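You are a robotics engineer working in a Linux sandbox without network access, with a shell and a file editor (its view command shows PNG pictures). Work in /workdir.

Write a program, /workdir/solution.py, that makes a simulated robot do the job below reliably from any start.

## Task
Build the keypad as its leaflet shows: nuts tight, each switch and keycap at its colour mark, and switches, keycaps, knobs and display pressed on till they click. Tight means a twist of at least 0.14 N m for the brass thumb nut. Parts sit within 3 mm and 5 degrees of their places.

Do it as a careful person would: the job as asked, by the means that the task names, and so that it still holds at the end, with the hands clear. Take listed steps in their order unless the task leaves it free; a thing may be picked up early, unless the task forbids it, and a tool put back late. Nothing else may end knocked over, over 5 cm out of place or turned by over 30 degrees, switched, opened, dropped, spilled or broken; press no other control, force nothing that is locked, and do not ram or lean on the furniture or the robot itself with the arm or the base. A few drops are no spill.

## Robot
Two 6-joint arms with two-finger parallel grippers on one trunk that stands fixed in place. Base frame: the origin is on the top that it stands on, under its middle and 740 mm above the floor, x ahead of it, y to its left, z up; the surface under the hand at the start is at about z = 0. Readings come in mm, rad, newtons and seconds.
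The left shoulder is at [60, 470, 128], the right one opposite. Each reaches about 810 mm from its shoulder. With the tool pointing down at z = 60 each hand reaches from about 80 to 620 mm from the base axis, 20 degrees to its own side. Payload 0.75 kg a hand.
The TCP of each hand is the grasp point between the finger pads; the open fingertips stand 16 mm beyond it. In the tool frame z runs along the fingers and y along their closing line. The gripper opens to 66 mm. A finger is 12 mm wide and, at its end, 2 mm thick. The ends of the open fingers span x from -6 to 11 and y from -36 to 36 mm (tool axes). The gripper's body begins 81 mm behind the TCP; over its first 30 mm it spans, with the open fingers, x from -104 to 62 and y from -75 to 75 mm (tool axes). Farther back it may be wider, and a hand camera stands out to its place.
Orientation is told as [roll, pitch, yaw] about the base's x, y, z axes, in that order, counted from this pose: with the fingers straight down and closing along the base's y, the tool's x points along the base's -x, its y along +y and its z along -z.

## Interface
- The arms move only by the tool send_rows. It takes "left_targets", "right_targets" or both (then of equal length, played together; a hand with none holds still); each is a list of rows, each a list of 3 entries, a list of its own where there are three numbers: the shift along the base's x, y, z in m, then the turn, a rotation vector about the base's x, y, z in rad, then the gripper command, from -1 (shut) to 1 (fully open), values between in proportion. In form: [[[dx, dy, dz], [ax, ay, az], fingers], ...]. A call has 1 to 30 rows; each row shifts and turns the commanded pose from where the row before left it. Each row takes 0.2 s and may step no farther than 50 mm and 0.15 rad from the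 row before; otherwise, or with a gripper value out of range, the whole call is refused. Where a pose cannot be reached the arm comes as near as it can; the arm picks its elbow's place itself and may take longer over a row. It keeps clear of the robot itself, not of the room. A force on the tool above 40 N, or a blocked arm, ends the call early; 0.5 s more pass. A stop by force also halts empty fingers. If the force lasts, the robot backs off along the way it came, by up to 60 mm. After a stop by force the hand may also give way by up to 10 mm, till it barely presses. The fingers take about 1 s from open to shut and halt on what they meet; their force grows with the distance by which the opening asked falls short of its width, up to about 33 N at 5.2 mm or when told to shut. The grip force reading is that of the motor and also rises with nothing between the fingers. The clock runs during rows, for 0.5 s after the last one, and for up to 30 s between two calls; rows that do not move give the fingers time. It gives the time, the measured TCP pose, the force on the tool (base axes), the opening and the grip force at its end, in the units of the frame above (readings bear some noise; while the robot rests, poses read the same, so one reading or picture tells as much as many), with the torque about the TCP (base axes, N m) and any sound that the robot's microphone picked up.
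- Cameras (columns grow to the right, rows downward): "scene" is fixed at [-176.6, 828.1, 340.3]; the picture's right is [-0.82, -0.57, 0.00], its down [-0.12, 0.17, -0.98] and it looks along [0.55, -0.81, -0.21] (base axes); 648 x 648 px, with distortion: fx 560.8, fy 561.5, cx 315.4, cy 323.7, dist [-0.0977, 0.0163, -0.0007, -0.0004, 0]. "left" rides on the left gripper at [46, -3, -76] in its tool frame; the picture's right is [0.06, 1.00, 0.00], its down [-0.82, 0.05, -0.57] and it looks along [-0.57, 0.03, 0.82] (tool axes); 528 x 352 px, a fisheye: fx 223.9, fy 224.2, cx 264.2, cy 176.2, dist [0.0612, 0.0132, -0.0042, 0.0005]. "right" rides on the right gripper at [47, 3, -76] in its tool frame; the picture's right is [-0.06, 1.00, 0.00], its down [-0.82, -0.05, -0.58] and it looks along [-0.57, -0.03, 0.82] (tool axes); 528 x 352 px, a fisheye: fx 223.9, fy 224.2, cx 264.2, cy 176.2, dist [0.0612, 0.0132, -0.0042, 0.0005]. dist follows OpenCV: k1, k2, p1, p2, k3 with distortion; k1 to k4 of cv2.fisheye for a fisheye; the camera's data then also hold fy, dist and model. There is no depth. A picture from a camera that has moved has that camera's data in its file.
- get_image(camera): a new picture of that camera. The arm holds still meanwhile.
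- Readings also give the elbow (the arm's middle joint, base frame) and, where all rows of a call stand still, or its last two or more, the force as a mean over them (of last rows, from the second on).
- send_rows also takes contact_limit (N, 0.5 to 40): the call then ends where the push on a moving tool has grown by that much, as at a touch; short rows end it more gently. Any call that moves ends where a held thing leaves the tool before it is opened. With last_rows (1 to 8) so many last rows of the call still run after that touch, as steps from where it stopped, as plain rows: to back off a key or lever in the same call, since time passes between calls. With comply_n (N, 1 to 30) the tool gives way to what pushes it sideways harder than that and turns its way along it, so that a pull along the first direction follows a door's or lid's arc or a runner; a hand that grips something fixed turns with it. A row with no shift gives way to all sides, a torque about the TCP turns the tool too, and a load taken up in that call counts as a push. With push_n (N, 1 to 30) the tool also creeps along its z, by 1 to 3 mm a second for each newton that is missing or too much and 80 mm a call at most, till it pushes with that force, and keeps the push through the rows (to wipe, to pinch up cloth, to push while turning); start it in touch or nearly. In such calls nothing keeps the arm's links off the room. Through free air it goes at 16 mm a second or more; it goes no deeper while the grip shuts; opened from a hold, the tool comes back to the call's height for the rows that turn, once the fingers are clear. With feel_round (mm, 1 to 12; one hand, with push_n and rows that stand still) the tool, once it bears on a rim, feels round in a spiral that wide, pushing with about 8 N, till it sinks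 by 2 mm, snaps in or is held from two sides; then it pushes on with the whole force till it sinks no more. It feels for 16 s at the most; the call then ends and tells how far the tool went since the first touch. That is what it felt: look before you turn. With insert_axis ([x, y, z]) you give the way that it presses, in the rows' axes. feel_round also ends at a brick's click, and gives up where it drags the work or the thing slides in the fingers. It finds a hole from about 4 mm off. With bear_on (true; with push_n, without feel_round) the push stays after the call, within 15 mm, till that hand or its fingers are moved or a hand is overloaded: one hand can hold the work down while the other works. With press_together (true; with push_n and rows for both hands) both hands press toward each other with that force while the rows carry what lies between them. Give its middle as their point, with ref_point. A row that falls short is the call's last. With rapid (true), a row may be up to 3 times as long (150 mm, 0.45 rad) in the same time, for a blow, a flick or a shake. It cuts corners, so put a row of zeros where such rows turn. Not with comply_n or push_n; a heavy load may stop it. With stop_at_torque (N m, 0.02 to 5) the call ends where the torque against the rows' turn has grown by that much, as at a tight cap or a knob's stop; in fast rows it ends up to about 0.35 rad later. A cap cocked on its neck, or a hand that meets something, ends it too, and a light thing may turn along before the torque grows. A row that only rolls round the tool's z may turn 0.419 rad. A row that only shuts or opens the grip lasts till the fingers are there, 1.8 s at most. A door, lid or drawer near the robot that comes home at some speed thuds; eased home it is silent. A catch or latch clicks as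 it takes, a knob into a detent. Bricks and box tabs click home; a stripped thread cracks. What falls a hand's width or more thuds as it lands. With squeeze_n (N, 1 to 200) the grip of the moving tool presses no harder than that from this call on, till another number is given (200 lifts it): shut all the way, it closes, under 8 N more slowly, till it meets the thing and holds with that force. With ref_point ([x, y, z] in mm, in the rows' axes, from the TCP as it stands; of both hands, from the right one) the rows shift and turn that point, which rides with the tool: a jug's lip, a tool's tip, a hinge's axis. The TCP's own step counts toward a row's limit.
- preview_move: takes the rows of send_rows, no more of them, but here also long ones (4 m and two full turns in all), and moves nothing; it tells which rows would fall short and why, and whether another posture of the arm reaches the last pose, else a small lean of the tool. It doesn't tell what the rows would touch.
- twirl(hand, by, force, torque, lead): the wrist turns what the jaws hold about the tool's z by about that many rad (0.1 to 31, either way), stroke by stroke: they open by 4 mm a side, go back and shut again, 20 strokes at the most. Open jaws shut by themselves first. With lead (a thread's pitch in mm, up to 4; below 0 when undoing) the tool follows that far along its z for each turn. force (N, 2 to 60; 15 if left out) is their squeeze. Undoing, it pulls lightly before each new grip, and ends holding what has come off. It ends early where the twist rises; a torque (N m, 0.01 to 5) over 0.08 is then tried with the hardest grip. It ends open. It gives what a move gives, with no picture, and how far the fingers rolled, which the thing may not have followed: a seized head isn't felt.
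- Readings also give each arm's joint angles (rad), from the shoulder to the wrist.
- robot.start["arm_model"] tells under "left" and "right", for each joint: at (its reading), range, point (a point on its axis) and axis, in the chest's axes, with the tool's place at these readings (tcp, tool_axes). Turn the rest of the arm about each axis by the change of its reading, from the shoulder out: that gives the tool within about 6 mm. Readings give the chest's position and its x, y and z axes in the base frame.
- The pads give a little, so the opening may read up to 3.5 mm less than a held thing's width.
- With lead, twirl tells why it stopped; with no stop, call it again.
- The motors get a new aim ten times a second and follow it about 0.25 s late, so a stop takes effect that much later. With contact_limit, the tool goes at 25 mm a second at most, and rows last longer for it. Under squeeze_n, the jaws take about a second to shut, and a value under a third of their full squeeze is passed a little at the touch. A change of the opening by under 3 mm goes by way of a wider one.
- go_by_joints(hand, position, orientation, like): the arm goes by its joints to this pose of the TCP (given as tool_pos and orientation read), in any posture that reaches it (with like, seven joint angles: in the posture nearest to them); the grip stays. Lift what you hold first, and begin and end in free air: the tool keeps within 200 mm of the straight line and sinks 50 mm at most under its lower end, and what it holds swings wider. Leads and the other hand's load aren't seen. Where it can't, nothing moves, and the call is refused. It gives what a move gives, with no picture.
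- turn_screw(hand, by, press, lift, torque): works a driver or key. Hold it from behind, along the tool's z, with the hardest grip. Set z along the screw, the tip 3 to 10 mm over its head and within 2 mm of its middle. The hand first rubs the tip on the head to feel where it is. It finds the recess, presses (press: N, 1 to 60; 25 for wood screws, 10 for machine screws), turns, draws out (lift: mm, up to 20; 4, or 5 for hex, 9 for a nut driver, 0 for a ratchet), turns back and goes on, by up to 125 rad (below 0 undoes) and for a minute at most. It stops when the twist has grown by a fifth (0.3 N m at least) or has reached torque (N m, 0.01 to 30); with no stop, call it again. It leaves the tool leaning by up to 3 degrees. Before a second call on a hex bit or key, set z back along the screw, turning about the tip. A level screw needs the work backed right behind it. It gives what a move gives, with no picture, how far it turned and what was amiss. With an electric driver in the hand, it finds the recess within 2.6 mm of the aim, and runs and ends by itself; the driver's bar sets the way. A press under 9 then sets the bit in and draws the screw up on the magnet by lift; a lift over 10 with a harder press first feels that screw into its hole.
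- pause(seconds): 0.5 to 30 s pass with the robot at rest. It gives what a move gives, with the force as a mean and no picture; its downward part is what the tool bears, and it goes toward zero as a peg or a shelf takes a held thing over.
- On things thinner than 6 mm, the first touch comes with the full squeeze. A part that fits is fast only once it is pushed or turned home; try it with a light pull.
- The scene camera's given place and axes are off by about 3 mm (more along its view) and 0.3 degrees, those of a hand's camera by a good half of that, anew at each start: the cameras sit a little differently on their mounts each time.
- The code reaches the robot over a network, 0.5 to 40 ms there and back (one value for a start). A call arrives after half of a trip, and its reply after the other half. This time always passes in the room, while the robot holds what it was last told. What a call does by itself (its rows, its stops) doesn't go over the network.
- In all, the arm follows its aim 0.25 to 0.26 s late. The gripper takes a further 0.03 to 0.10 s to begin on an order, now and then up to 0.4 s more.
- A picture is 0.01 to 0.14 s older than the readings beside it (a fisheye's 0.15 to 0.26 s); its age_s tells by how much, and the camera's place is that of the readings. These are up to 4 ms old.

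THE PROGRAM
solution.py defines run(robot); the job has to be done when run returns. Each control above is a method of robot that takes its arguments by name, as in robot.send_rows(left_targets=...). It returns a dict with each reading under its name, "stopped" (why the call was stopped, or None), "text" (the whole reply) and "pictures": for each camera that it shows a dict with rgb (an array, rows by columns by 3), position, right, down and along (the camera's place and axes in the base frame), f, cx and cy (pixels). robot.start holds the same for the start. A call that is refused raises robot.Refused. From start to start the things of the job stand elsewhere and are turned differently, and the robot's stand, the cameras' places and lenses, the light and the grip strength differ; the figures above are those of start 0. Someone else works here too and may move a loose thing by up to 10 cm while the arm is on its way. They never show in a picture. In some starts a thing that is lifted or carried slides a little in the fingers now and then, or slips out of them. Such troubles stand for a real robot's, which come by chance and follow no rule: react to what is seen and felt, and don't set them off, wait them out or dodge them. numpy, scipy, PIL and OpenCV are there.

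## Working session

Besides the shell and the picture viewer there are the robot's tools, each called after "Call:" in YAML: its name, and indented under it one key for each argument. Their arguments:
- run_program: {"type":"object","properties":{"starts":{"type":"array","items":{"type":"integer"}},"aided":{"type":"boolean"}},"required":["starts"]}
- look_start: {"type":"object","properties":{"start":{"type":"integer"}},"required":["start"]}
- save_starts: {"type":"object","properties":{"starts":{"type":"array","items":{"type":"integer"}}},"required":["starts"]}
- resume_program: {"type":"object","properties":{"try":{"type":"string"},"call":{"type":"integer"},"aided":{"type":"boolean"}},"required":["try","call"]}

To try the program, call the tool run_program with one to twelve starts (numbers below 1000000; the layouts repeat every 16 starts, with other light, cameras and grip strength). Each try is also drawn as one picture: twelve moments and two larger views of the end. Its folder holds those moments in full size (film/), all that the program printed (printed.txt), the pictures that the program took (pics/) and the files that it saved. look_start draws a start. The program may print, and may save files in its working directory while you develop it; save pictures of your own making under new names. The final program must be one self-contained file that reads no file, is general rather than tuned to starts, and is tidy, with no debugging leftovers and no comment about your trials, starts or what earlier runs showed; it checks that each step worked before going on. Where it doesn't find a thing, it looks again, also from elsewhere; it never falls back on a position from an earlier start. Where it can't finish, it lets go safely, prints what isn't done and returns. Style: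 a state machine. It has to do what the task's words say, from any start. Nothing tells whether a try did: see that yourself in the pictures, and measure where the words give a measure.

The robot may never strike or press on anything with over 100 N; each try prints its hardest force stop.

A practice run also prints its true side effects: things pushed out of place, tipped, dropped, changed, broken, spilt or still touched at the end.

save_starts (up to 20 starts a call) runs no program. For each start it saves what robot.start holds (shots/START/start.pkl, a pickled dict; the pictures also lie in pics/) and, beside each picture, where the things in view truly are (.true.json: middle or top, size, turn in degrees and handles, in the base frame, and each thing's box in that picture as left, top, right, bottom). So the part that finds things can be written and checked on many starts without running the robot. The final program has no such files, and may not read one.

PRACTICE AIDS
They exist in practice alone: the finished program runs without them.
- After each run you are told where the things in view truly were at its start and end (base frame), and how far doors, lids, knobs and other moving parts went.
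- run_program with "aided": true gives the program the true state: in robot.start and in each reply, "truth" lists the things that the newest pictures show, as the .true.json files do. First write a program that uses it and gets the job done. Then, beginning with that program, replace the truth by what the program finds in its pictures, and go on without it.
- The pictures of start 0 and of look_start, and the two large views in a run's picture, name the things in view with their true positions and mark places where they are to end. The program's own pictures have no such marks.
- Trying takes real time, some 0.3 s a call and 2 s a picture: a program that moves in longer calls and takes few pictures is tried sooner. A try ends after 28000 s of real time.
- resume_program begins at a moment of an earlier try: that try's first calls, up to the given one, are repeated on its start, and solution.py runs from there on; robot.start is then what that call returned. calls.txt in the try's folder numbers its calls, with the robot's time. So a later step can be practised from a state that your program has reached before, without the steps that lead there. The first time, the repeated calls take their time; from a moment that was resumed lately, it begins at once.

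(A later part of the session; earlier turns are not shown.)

Call:
run_program:
  starts: [32,34,35,36,37,39,40,41,43,45,46,47]
  aided: true

```text
start 32: the program ran to its end; ended at 1372 s after 690 calls; force stops 0; side effects: none; picture: runs/028_start32/film.png
truly, at the start (base frame, mm): keypad case middle [257.0, 10.0, 20.0], turned -90.0 degrees; keypad circuit board middle [464.0, 153.0, 17.0], turned 87.0 degrees; damper frame middle [329.0, 290.0, 22.0], turned -90.0 degrees; switch plate middle [392.0, 290.0, 21.0], turned -90.0 degrees; brass thumb nut middle [365.0, -165.0, 15.0], turned -90.0 degrees; brass thumb nut middle [365.0, -217.0, 15.0], turned -90.0 degrees; red key switch middle [136.0, -331.0, 7.0], turned -86.0 degrees; brown key switch middle [166.0, -148.0, 7.0], turned 0.0 degrees; blue key switch middle [208.0, -363.0, 15.0], turned -7.0 degrees; white key switch middle [222.0, -270.0, 15.0], turned -177.0 degrees; green key switch middle [253.0, -343.0, 15.0], turned -90.0 degrees; yellow key switch middle [124.0, -172.0, 7.0], turned -45.0 degrees; red keycap middle [284.0, -199.0, 13.0], turned 176.0 degrees; brown keycap middle [296.0, -340.0, 13.0], turned -124.0 degrees; blue keycap middle [307.0, -250.0, 13.0], turned -90.0 degrees; white keycap middle [323.0, -445.0, 5.0], turned 9.0 degrees
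truly, at the end (base frame, mm): keypad case middle [311.0, -15.0, 20.0], turned -33.0 degrees; keypad circuit board middle [309.0, -16.0, 29.0], turned -32.0 degrees; damper frame middle [303.0, -27.0, 23.0], turned -32.0 degrees; switch plate middle [303.0, -28.0, 26.0], turned -33.0 degrees; brass thumb nut middle [365.0, -165.0, 15.0], turned -90.0 degrees; brass thumb nut middle [238.0, 14.0, 33.0], turned 158.0 degrees; red key switch middle [136.0, -331.0, 7.0], turned -86.0 degrees; brown key switch middle [279.0, -12.0, 29.0], turned -33.0 degrees; blue key switch middle [208.0, -363.0, 15.0], turned -7.0 degrees; white key switch middle [222.0, -270.0, 15.0], turned -177.0 degrees; green key switch middle [253.0, -343.0, 15.0], turned -90.0 degrees; yellow key switch middle [343.0, -53.0, 29.0], turned -122.0 degrees; red keycap middle [284.0, -199.0, 13.0], turned 176.0 degrees; brown keycap middle [279.0, -12.0, 38.0], turned -33.0 degrees; blue keycap middle [307.0, -250.0, 13.0], turned -90.0 degrees; white keycap middle [323.0, -445.0, 5.0], turned 9.0 degrees

start 34: the program ran to its end; ended at 1526 s after 781 calls; force stops 0; side effects: none; picture: runs/028_start34/film.png
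truly, at the start (base frame, mm): keypad case middle [275.0, 1.0, 20.0], turned -88.0 degrees; keypad circuit board middle [256.0, 281.0, 29.0], turned -88.0 degrees; damper frame middle [337.0, 284.0, 22.0], turned -88.0 degrees; switch plate middle [401.0, 286.0, 21.0], turned -88.0 degrees; brass thumb nut middle [405.0, -168.0, 15.0], turned 97.0 degrees; brass thumb nut middle [391.0, -222.0, 15.0], turned -88.0 degrees; red key switch middle [229.0, -314.0, 15.0], turned 103.0 degrees; brown key switch middle [176.0, -125.0, 7.0], turned 34.0 degrees; blue key switch middle [41.0, -315.0, 7.0], turned -144.0 degrees; white key switch middle [87.0, -187.0, 7.0], turned -8.0 degrees; green key switch middle [284.0, -352.0, 15.0], turned -88.0 degrees; yellow key switch middle [198.0, -198.0, 7.0], turned 116.0 degrees; red keycap middle [320.0, -170.0, 13.0], turned -101.0 degrees; brown keycap middle [338.0, -354.0, 13.0], turned -88.0 degrees; blue keycap middle [301.0, -269.0, 13.0], turned -39.0 degrees; white keycap middle [215.0, -483.0, 5.0], turned -72.0 degrees
truly, at the end (base frame, mm): keypad case middle [325.0, -13.0, 20.0], turned -35.0 degrees; keypad circuit board middle [324.0, -14.0, 29.0], turned -35.0 degrees; damper frame middle [317.0, -26.0, 23.0], turned -35.0 degrees; switch plate middle [317.0, -26.0, 26.0], turned -35.0 degrees; brass thumb nut middle [254.0, 18.0, 33.0], turned -16.0 degrees; brass thumb nut middle [379.0, -69.0, 33.0], turned -29.0 degrees; red key switch middle [229.0, -314.0, 15.0], turned 103.0 degrees; brown key switch middle [293.0, -9.0, 29.0], turned 145.0 degrees; green key switch middle [284.0, -352.0, 15.0], turned -88.0 degrees; yellow key switch middle [198.0, -198.0, 7.0], turned 116.0 degrees; red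 keycap middle [320.0, -170.0, 13.0], turned -101.0 degrees; brown keycap middle [293.0, -9.0, 38.0], turned 55.0 degrees; blue keycap middle [309.0, -20.0, 38.0], turned 55.0 degrees; white keycap middle [215.0, -483.0, 5.0], turned -72.0 degrees; green keycap middle [354.0, -154.0, 13.0], turned 3.0 degrees; yellow keycap middle [336.0, -305.0, 13.0], turned -88.0 degrees

start 35: the program ran to its end; ended at 1373 s after 681 calls; force stops 0; side effects: none; picture: runs/028_start35/film.png
truly, at the start (base frame, mm): keypad case middle [427.0, 59.0, 20.0], turned -77.0 degrees; keypad circuit board middle [248.0, 290.0, 29.0], turned -90.0 degrees; damper frame middle [329.0, 290.0, 22.0], turned -90.0 degrees; switch plate middle [392.0, 290.0, 21.0], turned -90.0 degrees; brass thumb nut middle [388.0, -111.0, 15.0], turned 173.0 degrees; brass thumb nut middle [431.0, -200.0, 15.0], turned 64.0 degrees; red key switch middle [267.0, -272.0, 15.0], turned -69.0 degrees; brown key switch middle [234.0, -145.0, 15.0], turned -156.0 degrees; blue key switch middle [253.0, -390.0, 15.0], turned -90.0 degrees; white key switch middle [220.0, -242.0, 15.0], turned -159.0 degrees; green key switch middle [186.0, -335.0, 15.0], turned 176.0 degrees; yellow key switch middle [245.0, -190.0, 15.0], turned 17.0 degrees; red keycap middle [307.0, -201.0, 13.0], turned -90.0 degrees; brown keycap middle [331.0, -355.0, 13.0], turned -91.0 degrees; blue keycap middle [307.0, -250.0, 13.0], turned -90.0 degrees; white keycap middle [288.0, -424.0, 11.0], turned 165.0 degrees
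truly, at the end (base frame, mm): keypad case middle [312.0, -13.0, 20.0], turned -28.0 degrees; keypad circuit board middle [310.0, -15.0, 29.0], turned -28.0 degrees; switch plate middle [305.0, -26.0, 26.0], turned -28.0 degrees; brass thumb nut middle [372.0, -62.0, 33.0], turned -109.0 degrees; brass thumb nut middle [431.0, -200.0, 15.0], turned 64.0 degrees; red key switch middle [267.0, -272.0, 15.0], turned -69.0 degrees; blue key switch middle [253.0, -390.0, 15.0], turned -90.0 degrees; white key switch middle [313.0, -30.0, 29.0], turned 152.0 degrees; green key switch middle [186.0, -335.0, 15.0], turned 176.0 degrees; yellow key switch middle [245.0, -190.0, 15.0], turned 17.0 degrees; red keycap middle [307.0, -201.0, 13.0], turned -90.0 degrees; brown keycap middle [280.0, -12.0, 38.0], turned 61.0 degrees; blue keycap middle [307.0, -250.0, 13.0], turned -90.0 degrees; white keycap middle [288.0, -52.0, 15.0], turned -139.0 degrees; green keycap middle [356.0, -169.0, 13.0], turned 179.0 degrees; yellow keycap middle [307.0, -298.0, 13.0], turned -90.0 degrees

start 36: the program ran to its end; ended at 1516 s after 726 calls; force stops 0; side effects: none; picture: runs/028_start36/film.png
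truly, at the start (base frame, mm): keypad case middle [288.0, 9.0, 19.0], turned -5.0 degrees; keypad circuit board middle [279.0, 287.0, 29.0], turned -92.0 degrees; damper frame middle [360.0, 284.0, 22.0], turned -92.0 degrees; switch plate middle [423.0, 282.0, 21.0], turned -92.0 degrees; brass thumb nut middle [417.0, -147.0, 15.0], turned 44.0 degrees; brass thumb nut middle [377.0, -224.0, 15.0], turned -92.0 degrees; red key switch middle [235.0, -300.0, 15.0], turned -6.0 degrees; brown key switch middle [221.0, -156.0, 15.0], turned -142.0 degrees; blue key switch middle [213.0, -400.0, 15.0], turned -20.0 degrees; white key switch middle [180.0, -230.0, 7.0], turned -12.0 degrees; green key switch middle [185.0, -349.0, 8.0], turned 97.0 degrees; yellow key switch middle [203.0, -194.0, 15.0], turned -149.0 degrees; red keycap middle [320.0, -206.0, 13.0], turned -92.0 degrees; brown keycap middle [314.0, -351.0, 13.0], turned -92.0 degrees; blue keycap middle [318.0, -254.0, 13.0], turned -92.0 degrees; white keycap middle [277.0, -382.0, 13.0], turned -102.0 degrees
truly, at the end (base frame, mm): keypad case middle [323.0, -62.0, 20.0], turned -43.0 degrees; keypad circuit board middle [321.0, -64.0, 29.0], turned -43.0 degrees; damper frame middle [312.0, -73.0, 23.0], turned -43.0 degrees; switch plate middle [313.0, -74.0, 26.0], turned -43.0 degrees; brass thumb nut middle [275.0, -219.0, 15.0], turned 42.0 degrees; brass thumb nut middle [257.0, -22.0, 33.0], turned 141.0 degrees; red key switch middle [274.0, -220.0, 29.0], turned -89.0 degrees; brown key switch middle [222.0, -156.0, 15.0], turned -142.0 degrees; blue key switch middle [213.0, -400.0, 15.0], turned -20.0 degrees; white key switch middle [180.0, -230.0, 7.0], turned -12.0 degrees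; green key switch middle [185.0, -349.0, 8.0], turned 97.0 degrees; yellow key switch middle [203.0, -194.0, 15.0], turned -149.0 degrees; red keycap middle [320.0, -206.0, 13.0], turned -92.0 degrees; brown keycap middle [314.0, -351.0, 13.0], turned -92.0 degrees; blue keycap middle [318.0, -254.0, 13.0], turned -92.0 degrees; white keycap middle [277.0, -382.0, 13.0], turned -102.0 degrees

start 37: the program ran to its end; ended at 564 s after 297 calls; force stops 0; side effects: none; picture: runs/028_start37/film.png
truly, at the start (base frame, mm): keypad case middle [231.0, -15.0, 20.0], turned 152.0 degrees; keypad circuit board middle [198.0, 290.0, 29.0], turned -90.0 degrees; damper frame middle [279.0, 290.0, 22.0], turned -90.0 degrees; switch plate middle [342.0, 290.0, 21.0], turned -90.0 degrees; brass thumb nut middle [360.0, -168.0, 15.0], turned -109.0 degrees; brass thumb nut middle [411.0, -218.0, 15.0], turned -177.0 degrees; red key switch middle [203.0, -296.0, 15.0], turned -90.0 degrees; brown key switch middle [203.0, -155.0, 15.0], turned -90.0 degrees; blue key switch middle [221.0, -399.0, 15.0], turned 47.0 degrees; white key switch middle [180.0, -265.0, 15.0], turned 8.0 degrees; green key switch middle [195.0, -350.0, 15.0], turned 177.0 degrees; yellow key switch middle [238.0, -185.0, 15.0], turned -106.0 degrees; red keycap middle [298.0, -181.0, 13.0], turned 71.0 degrees; brown keycap middle [257.0, -347.0, 13.0], turned -90.0 degrees; blue keycap middle [257.0, -250.0, 13.0], turned -90.0 degrees; white keycap middle [285.0, -430.0, 9.0], turned -57.0 degrees
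truly, at the end (base frame, mm): keypad case middle [231.0, -15.0, 20.0], turned 152.0 degrees; keypad circuit board middle [198.0, 290.0, 29.0], turned -90.0 degrees; damper frame middle [279.0, 290.0, 22.0], turned -90.0 degrees; switch plate middle [342.0, 290.0, 21.0], turned -90.0 degrees; brass thumb nut middle [360.0, -168.0, 15.0], turned -109.0 degrees; brass thumb nut middle [411.0, -218.0, 15.0], turned -177.0 degrees; red key switch middle [203.0, -296.0, 15.0], turned -90.0 degrees; brown key switch middle [203.0, -155.0, 15.0], turned -90.0 degrees; blue key switch middle [221.0, -399.0, 15.0], turned 47.0 degrees; white key switch middle [180.0, -265.0, 15.0], turned 8.0 degrees; green key switch middle [195.0, -350.0, 15.0], turned 177.0 degrees; yellow key switch middle [238.0, -185.0, 15.0], turned -106.0 degrees; red keycap middle [298.0, -181.0, 13.0], turned 71.0 degrees; brown keycap middle [257.0, -347.0, 13.0], turned -90.0 degrees; blue keycap middle [257.0, -250.0, 13.0], turned -90.0 degrees; white keycap middle [285.0, -430.0, 9.0], turned -57.0 degrees

start 39: the program ran to its end; ended at 1492 s after 788 calls; force stops 0; side effects: none; picture: runs/028_start39/film.png
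truly, at the start (base frame, mm): keypad case middle [257.0, 10.0, 20.0], turned -90.0 degrees; keypad circuit board middle [487.0, 79.0, 17.0], turned -98.0 degrees; damper frame middle [329.0, 290.0, 22.0], turned -90.0 degrees; switch plate middle [392.0, 290.0, 21.0], turned -90.0 degrees; brass thumb nut middle [348.0, -130.0, 15.0], turned 45.0 degrees; brass thumb nut middle [365.0, -217.0, 15.0], turned -90.0 degrees; red key switch middle [174.0, -260.0, 7.0], turned -178.0 degrees; brown key switch middle [99.0, -39.0, 7.0], turned -41.0 degrees; blue key switch middle [227.0, -411.0, 15.0], turned -160.0 degrees; white key switch middle [216.0, -240.0, 15.0], turned -13.0 degrees; green key switch middle [241.0, -332.0, 15.0], turned 64.0 degrees; yellow key switch middle [204.0, -164.0, 15.0], turned -136.0 degrees; red keycap middle [294.0, -209.0, 13.0], turned 35.0 degrees; brown keycap middle [326.0, -339.0, 13.0], turned 68.0 degrees; blue keycap middle [307.0, -250.0, 13.0], turned -90.0 degrees; white keycap middle [326.0, -398.0, 13.0], turned 178.0 degrees
truly, at the end (base frame, mm): keypad case middle [306.0, -16.0, 20.0], turned -36.0 degrees; keypad circuit board middle [304.0, -18.0, 29.0], turned -36.0 degrees; switch plate middle [296.0, -29.0, 26.0], turned -36.0 degrees; brass thumb nut middle [359.0, -73.0, 33.0], turned 121.0 degrees; brass thumb nut middle [235.0, 16.0, 33.0], turned 154.0 degrees; red key switch middle [174.0, -260.0, 7.0], turned -178.0 degrees; brown key switch middle [273.0, -12.0, 29.0], turned 144.0 degrees; blue key switch middle [227.0, -411.0, 15.0], turned -160.0 degrees; white key switch middle [304.0, -34.0, 29.0], turned -126.0 degrees; green key switch middle [241.0, -332.0, 15.0], turned 64.0 degrees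; yellow key switch middle [204.0, -164.0, 15.0], turned -136.0 degrees; red keycap middle [294.0, -209.0, 13.0], turned 34.0 degrees; brown keycap middle [273.0, -12.0, 38.0], turned 144.0 degrees; blue keycap middle [307.0, -250.0, 13.0], turned -90.0 degrees; white keycap middle [273.0, -73.0, 13.0], turned 117.0 degrees; green keycap middle [263.0, -271.0, 13.0], turned -180.0 degrees

start 40: the program ran to its end; ended at 1394 s after 684 calls; force stops 0; side effects: none; picture: runs/028_start40/film.png
truly, at the start (base frame, mm): keypad case middle [411.0, 25.0, 20.0], turned 91.0 degrees; keypad circuit board middle [248.0, 290.0, 29.0], turned -90.0 degrees; damper frame middle [329.0, 290.0, 22.0], turned -90.0 degrees; switch plate middle [392.0, 290.0, 21.0], turned -90.0 degrees; brass thumb nut middle [412.0, -149.0, 15.0], turned -32.0 degrees; brass thumb nut middle [389.0, -231.0, 15.0], turned -108.0 degrees; red key switch middle [241.0, -309.0, 15.0], turned -72.0 degrees; brown key switch middle [157.0, -57.0, 7.0], turned -66.0 degrees; blue key switch middle [206.0, -442.0, 7.0], turned -85.0 degrees; white key switch middle [271.0, -253.0, 15.0], turned 30.0 degrees; green key switch middle [250.0, -389.0, 15.0], turned 136.0 degrees; yellow key switch middle [218.0, -160.0, 15.0], turned -57.0 degrees; red keycap middle [287.0, -189.0, 13.0], turned 65.0 degrees; brown keycap middle [307.0, -347.0, 13.0], turned -90.0 degrees; blue keycap middle [341.0, -247.0, 13.0], turned 102.0 degrees; white keycap middle [293.0, -419.0, 13.0], turned -55.0 degrees
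truly, at the end (base frame, mm): keypad case middle [305.0, -15.0, 20.0], turned 145.0 degrees; keypad circuit board middle [305.0, -13.0, 29.0], turned 144.0 degrees; damper frame middle [313.0, -2.0, 23.0], turned 144.0 degrees; switch plate middle [314.0, -1.0, 26.0], turned 145.0 degrees; brass thumb nut middle [376.0, -47.0, 33.0], turned -3.0 degrees; brass thumb nut middle [389.0, -231.0, 15.0], turned -108.0 degrees; red key switch middle [241.0, -309.0, 15.0], turned -72.0 degrees; brown key switch middle [337.0, -18.0, 29.0], turned 144.0 degrees; blue key switch middle [206.0, -442.0, 7.0], turned -85.0 degrees; white key switch middle [306.0, 4.0, 29.0], turned 145.0 degrees; green key switch middle [250.0, -389.0, 15.0], turned 136.0 degrees; yellow key switch middle [218.0, -160.0, 15.0], turned -57.0 degrees; red keycap middle [287.0, -189.0, 13.0], turned 65.0 degrees; brown keycap middle [337.0, -18.0, 38.0], turned -125.0 degrees; blue keycap middle [341.0, -247.0, 13.0], turned 102.0 degrees; white keycap middle [306.0, 4.0, 39.0], turned 143.0 degrees

start 41: the program ran to its end; ended at 591 s after 294 calls; force stops 0; side effects: none; picture: runs/028_start41/film.png
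truly, at the start (base frame, mm): keypad case middle [276.0, 50.0, 19.0], turned -178.0 degrees; keypad circuit board middle [261.0, 281.0, 29.0], turned -90.0 degrees; damper frame middle [342.0, 280.0, 22.0], turned -90.0 degrees; switch plate middle [405.0, 280.0, 21.0], turned -90.0 degrees; brass thumb nut middle [426.0, -167.0, 15.0], turned -129.0 degrees; brass thumb nut middle [433.0, -245.0, 15.0], turned 22.0 degrees; red key switch middle [262.0, -288.0, 15.0], turned 32.0 degrees; brown key switch middle [234.0, -162.0, 15.0], turned 7.0 degrees; blue key switch middle [211.0, -421.0, 15.0], turned 7.0 degrees; white key switch middle [219.0, -271.0, 15.0], turned -134.0 degrees; green key switch middle [250.0, -339.0, 15.0], turned -128.0 degrees; yellow key switch middle [281.0, -211.0, 15.0], turned 93.0 degrees; red keycap middle [330.0, -214.0, 13.0], turned 156.0 degrees; brown keycap middle [316.0, -357.0, 13.0], turned -90.0 degrees; blue keycap middle [317.0, -260.0, 13.0], turned -90.0 degrees; white keycap middle [402.0, -521.0, 5.0], turned 121.0 degrees
truly, at the end (base frame, mm): keypad case middle [335.0, -11.0, 20.0], turned 154.0 degrees; keypad circuit board middle [335.0, -10.0, 29.0], turned 154.0 degrees; damper frame middle [341.0, 3.0, 23.0], turned 154.0 degrees; switch plate middle [402.0, 280.0, 21.0], turned -90.0 degrees; brass thumb nut middle [426.0, -167.0, 15.0], turned -129.0 degrees; brass thumb nut middle [433.0, -245.0, 15.0], turned 22.0 degrees; red key switch middle [262.0, -288.0, 15.0], turned 32.0 degrees; brown key switch middle [234.0, -162.0, 15.0], turned 7.0 degrees; blue key switch middle [211.0, -421.0, 15.0], turned 7.0 degrees; white key switch middle [219.0, -271.0, 15.0], turned -134.0 degrees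; green key switch middle [250.0, -339.0, 15.0], turned -128.0 degrees; yellow key switch middle [281.0, -211.0, 15.0], turned 93.0 degrees; red keycap middle [330.0, -214.0, 13.0], turned 156.0 degrees; brown keycap middle [316.0, -357.0, 13.0], turned -90.0 degrees; blue keycap middle [317.0, -260.0, 13.0], turned -90.0 degrees; white keycap middle [402.0, -521.0, 5.0], turned 121.0 degrees

start 43: the program ran to its end; ended at 595 s after 282 calls; force stops 0; side effects: none; picture: runs/028_start43/film.png
truly, at the start (base frame, mm): keypad case middle [402.0, -40.0, 20.0], turned -150.0 degrees; keypad circuit board middle [266.0, 287.0, 29.0], turned -90.0 degrees; damper frame middle [347.0, 287.0, 22.0], turned -90.0 degrees; switch plate middle [410.0, 287.0, 21.0], turned -90.0 degrees; brass thumb nut middle [384.0, -168.0, 15.0], turned -90.0 degrees; brass thumb nut middle [377.0, -229.0, 15.0], turned 76.0 degrees; red key switch middle [273.0, -299.0, 15.0], turned -90.0 degrees; brown key switch middle [100.0, -51.0, 7.0], turned -128.0 degrees; blue key switch middle [175.0, -382.0, 7.0], turned -3.0 degrees; white key switch middle [165.0, -185.0, 7.0], turned -78.0 degrees; green key switch middle [36.0, -263.0, 7.0], turned -17.0 degrees; yellow key switch middle [39.0, -140.0, 7.0], turned 6.0 degrees; red keycap middle [327.0, -205.0, 13.0], turned -90.0 degrees; brown keycap middle [307.0, -347.0, 13.0], turned 43.0 degrees; blue keycap middle [327.0, -253.0, 13.0], turned -90.0 degrees; white keycap middle [327.0, -399.0, 13.0], turned -90.0 degrees
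truly, at the end (base frame, mm): keypad case middle [314.0, -12.0, 20.0], turned 149.0 degrees; keypad circuit board middle [315.0, -9.0, 29.0], turned 149.0 degrees; damper frame middle [321.0, 1.0, 23.0], turned 149.0 degrees; switch plate middle [330.0, 28.0, 17.0], turned 149.0 degrees; brass thumb nut middle [384.0, -168.0, 15.0], turned -90.0 degrees; brass thumb nut middle [377.0, -229.0, 15.0], turned 76.0 degrees; red key switch middle [273.0, -299.0, 15.0], turned -90.0 degrees; brown key switch middle [100.0, -51.0, 7.0], turned -128.0 degrees; blue key switch middle [175.0, -382.0, 7.0], turned -3.0 degrees; white key switch middle [165.0, -185.0, 7.0], turned -78.0 degrees; green key switch middle [36.0, -263.0, 7.0], turned -17.0 degrees; yellow key switch middle [39.0, -140.0, 7.0], turned 6.0 degrees; red keycap middle [327.0, -205.0, 13.0], turned -90.0 degrees; brown keycap middle [307.0, -347.0, 13.0], turned 43.0 degrees; blue keycap middle [327.0, -253.0, 13.0], turned -90.0 degrees; white keycap middle [327.0, -399.0, 13.0], turned -90.0 degrees

start 45: the program ran to its end; ended at 754 s after 376 calls; force stops 0; side effects: none; picture: runs/028_start45/film.png
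truly, at the start (base frame, mm): keypad case middle [204.0, -45.0, 19.0], turned -180.0 degrees; keypad circuit board middle [248.0, 290.0, 29.0], turned -90.0 degrees; damper frame middle [329.0, 290.0, 22.0], turned -90.0 degrees; switch plate middle [392.0, 290.0, 21.0], turned -90.0 degrees; brass thumb nut middle [356.0, -130.0, 15.0], turned 153.0 degrees; brass thumb nut middle [365.0, -217.0, 15.0], turned -90.0 degrees; red key switch middle [169.0, -303.0, 8.0], turned 102.0 degrees; brown key switch middle [261.0, -134.0, 15.0], turned 170.0 degrees; blue key switch middle [148.0, -361.0, 7.0], turned -178.0 degrees; white key switch middle [232.0, -248.0, 15.0], turned 27.0 degrees; green key switch middle [228.0, -371.0, 15.0], turned 144.0 degrees; yellow key switch middle [186.0, -179.0, 15.0], turned 111.0 degrees; red keycap middle [307.0, -201.0, 13.0], turned -90.0 degrees; brown keycap middle [283.0, -332.0, 13.0], turned 89.0 degrees; blue keycap middle [307.0, -250.0, 13.0], turned -90.0 degrees; white keycap middle [205.0, -470.0, 5.0], turned -64.0 degrees
truly, at the end (base frame, mm): keypad case middle [313.0, -6.0, 20.0], turned 148.0 degrees; keypad circuit board middle [313.0, -4.0, 29.0], turned 148.0 degrees; damper frame middle [320.0, 7.0, 23.0], turned 148.0 degrees; switch plate middle [392.0, 290.0, 21.0], turned -89.0 degrees; brass thumb nut middle [356.0, -130.0, 15.0], turned 153.0 degrees; brass thumb nut middle [365.0, -217.0, 15.0], turned -90.0 degrees; red key switch middle [169.0, -303.0, 8.0], turned 102.0 degrees; brown key switch middle [261.0, -134.0, 15.0], turned 170.0 degrees; blue key switch middle [148.0, -361.0, 7.0], turned -178.0 degrees; white key switch middle [232.0, -248.0, 15.0], turned 27.0 degrees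; green key switch middle [228.0, -371.0, 15.0], turned 144.0 degrees; yellow key switch middle [186.0, -179.0, 15.0], turned 111.0 degrees; red keycap middle [307.0, -201.0, 13.0], turned -90.0 degrees; brown keycap middle [283.0, -332.0, 13.0], turned 89.0 degrees; blue keycap middle [307.0, -250.0, 13.0], turned -90.0 degrees; white keycap middle [205.0, -470.0, 5.0], turned -64.0 degrees

start 46: the program ran to its end; ended at 488 s after 246 calls; force stops 0; side effects: none; picture: runs/028_start46/film.png
truly, at the start (base frame, mm): keypad case middle [282.0, -21.0, 19.0], turned 172.0 degrees; keypad circuit board middle [151.0, 175.0, 9.0], turned -90.0 degrees; damper frame middle [329.0, 290.0, 22.0], turned -90.0 degrees; switch plate middle [392.0, 290.0, 21.0], turned -90.0 degrees; brass thumb nut middle [400.0, -176.0, 15.0], turned -178.0 degrees; brass thumb nut middle [365.0, -217.0, 15.0], turned -90.0 degrees; red key switch middle [256.0, -278.0, 15.0], turned 14.0 degrees; brown key switch middle [168.0, -155.0, 8.0], turned 125.0 degrees; blue key switch middle [268.0, -383.0, 15.0], turned -50.0 degrees; white key switch middle [223.0, -249.0, 15.0], turned 19.0 degrees; green key switch middle [122.0, -358.0, 7.0], turned 54.0 degrees; yellow key switch middle [177.0, -215.0, 7.0], turned 161.0 degrees; red keycap middle [327.0, -187.0, 13.0], turned -2.0 degrees; brown keycap middle [307.0, -347.0, 13.0], turned -90.0 degrees; blue keycap middle [307.0, -250.0, 13.0], turned -90.0 degrees; white keycap middle [333.0, -381.0, 13.0], turned -114.0 degrees
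truly, at the end (base frame, mm): keypad case middle [324.0, -2.0, 20.0], turned 157.0 degrees; keypad circuit board middle [335.0, 40.0, 29.0], turned 157.0 degrees; damper frame middle [329.0, 290.0, 22.0], turned -90.0 degrees; switch plate middle [392.0, 290.0, 21.0], turned -90.0 degrees; brass thumb nut middle [400.0, -176.0, 15.0], turned -178.0 degrees; brass thumb nut middle [365.0, -217.0, 15.0], turned -90.0 degrees; red key switch middle [256.0, -278.0, 15.0], turned 14.0 degrees; brown key switch middle [168.0, -155.0, 8.0], turned 125.0 degrees; blue key switch middle [268.0, -383.0, 15.0], turned -50.0 degrees; white key switch middle [223.0, -249.0, 15.0], turned 19.0 degrees; green key switch middle [122.0, -358.0, 7.0], turned 54.0 degrees; yellow key switch middle [177.0, -215.0, 7.0], turned 161.0 degrees; red keycap middle [327.0, -187.0, 13.0], turned -2.0 degrees; brown keycap middle [307.0, -347.0, 13.0], turned -90.0 degrees; blue keycap middle [307.0, -250.0, 13.0], turned -90.0 degrees; white keycap middle [333.0, -381.0, 13.0], turned -114.0 degrees

start 47: the program ran to its end; ended at 1352 s after 697 calls; force stops 0; side effects: none; picture: runs/028_start47/film.png
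truly, at the start (base frame, mm): keypad case middle [393.0, 55.0, 19.0], turned 7.0 degrees; keypad circuit board middle [236.0, 290.0, 29.0], turned -90.0 degrees; damper frame middle [317.0, 290.0, 22.0], turned -90.0 degrees; switch plate middle [381.0, 291.0, 21.0], turned -90.0 degrees; brass thumb nut middle [423.0, -119.0, 15.0], turned -171.0 degrees; brass thumb nut middle [452.0, -205.0, 15.0], turned 156.0 degrees; red key switch middle [242.0, -296.0, 15.0], turned -90.0 degrees; brown key switch middle [242.0, -155.0, 15.0], turned -90.0 degrees; blue key switch middle [203.0, -411.0, 15.0], turned -69.0 degrees; white key switch middle [227.0, -260.0, 15.0], turned 91.0 degrees; green key switch middle [206.0, -346.0, 15.0], turned -121.0 degrees; yellow key switch middle [242.0, -202.0, 15.0], turned -90.0 degrees; red keycap middle [335.0, -229.0, 13.0], turned -13.0 degrees; brown keycap middle [297.0, -347.0, 13.0], turned -90.0 degrees; blue keycap middle [296.0, -250.0, 13.0], turned -90.0 degrees; white keycap middle [271.0, -410.0, 13.0], turned -83.0 degrees
truly, at the end (base frame, mm): keypad case middle [377.0, 27.0, 19.0], turned 11.0 degrees; keypad circuit board middle [377.0, 24.0, 29.0], turned 11.0 degrees; damper frame middle [380.0, 13.0, 22.0], turned 11.0 degrees; switch plate middle [380.0, 12.0, 25.0], turned 11.0 degrees; brass thumb nut middle [423.0, -119.0, 15.0], turned -171.0 degrees; brass thumb nut middle [452.0, -205.0, 15.0], turned 156.0 degrees; red key switch middle [242.0, -296.0, 15.0], turned -90.0 degrees; brown key switch middle [242.0, -155.0, 15.0], turned -90.0 degrees; blue key switch middle [203.0, -411.0, 15.0], turned -69.0 degrees; white key switch middle [389.0, 14.0, 29.0], turned 102.0 degrees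; green key switch middle [205.0, -346.0, 15.0], turned -121.0 degrees; yellow key switch middle [242.0, -202.0, 15.0], turned -90.0 degrees; red keycap middle [335.0, -229.0, 13.0], turned -13.0 degrees; brown keycap middle [296.0, -347.0, 13.0], turned -90.0 degrees; blue keycap middle [296.0, -250.0, 13.0], turned -90.0 degrees; white keycap middle [271.0, -410.0, 13.0], turned -83.0 degrees
```

```bash
cd /workdir; cat tmp/lg.py; cat tmp/f.sh; ls runs | tail -15; wc -l src/*
```

```text
import sys,glob,re
run=sys.argv[1]
for f in sorted(glob.glob(f'/workdir/runs/{run}_start*/log.txt'),key=lambda f:int(f.split('start')[1].split('/')[0])):
    L=open(f).read().split('\n');st=f.split('start')[1].split('/')[0];out=[];state='';n=0;tr=[]
    for l in L:
        m=re.match(r'(\w+) (.*) #(\d+) t=(\d+) cpu=(\d+) wall=(\d+)',l)
        if m: state,n,last=m[1],m[3],m
        if l.startswith('TROUBLE'): tr.append(f'#{n} {state}: {l[8:95]}')
        if l.startswith('DONE'): w=l.split();out+=[' '.join(w[1:-2])+':'+w[-1]] if w[-1]!='0' else []
        if l.startswith(('not done','Traceback')) or 'Error' in l or 'slipped' in l or 'pop' in l and l.startswith('  #'): tr.append(f'#{n} '+l[:150])
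    print(f'== {st}: done {sum(l.startswith("DONE") for l in L)} t={last[4]} cpu={last[5]} wall={last[6]} retries {out}')
    lim=int(sys.argv[2]) if len(sys.argv)>2 else 6
    for t in tr[:lim]+(['... %d'%len(tr)]+tr[-1:] if len(tr)>lim else []): print('    ',t)
f () 
{ 
    awk -v a=$2 -v b=$3 '/^[a-z_]+ .* #[0-9]+ t=/{match($0,/#[0-9]+/);n=substr($0,RSTART+1,RLENGTH-1)+0} n>=a&&n<=b' runs/$1/log.txt | grep -v "^trouble in\|^recover\|preview_move" | cut -c1-${4:-170}
}
027_start5
027_start7
027_start9
028_start32
028_start34
028_start35
028_start36
028_start37
028_start39
028_start40
028_start41
028_start43
028_start45
028_start46
028_start47
   160 src/a_base.py
   166 src/b_view.py
    92 src/c_align.py
   222 src/d_boards.py
   208 src/e_small.py
   263 src/f_find.py
   300 src/m_arm.py
    80 src/n_survey.py
   159 src/o_plan.py
   733 src/p_job.py
  2383 total
```

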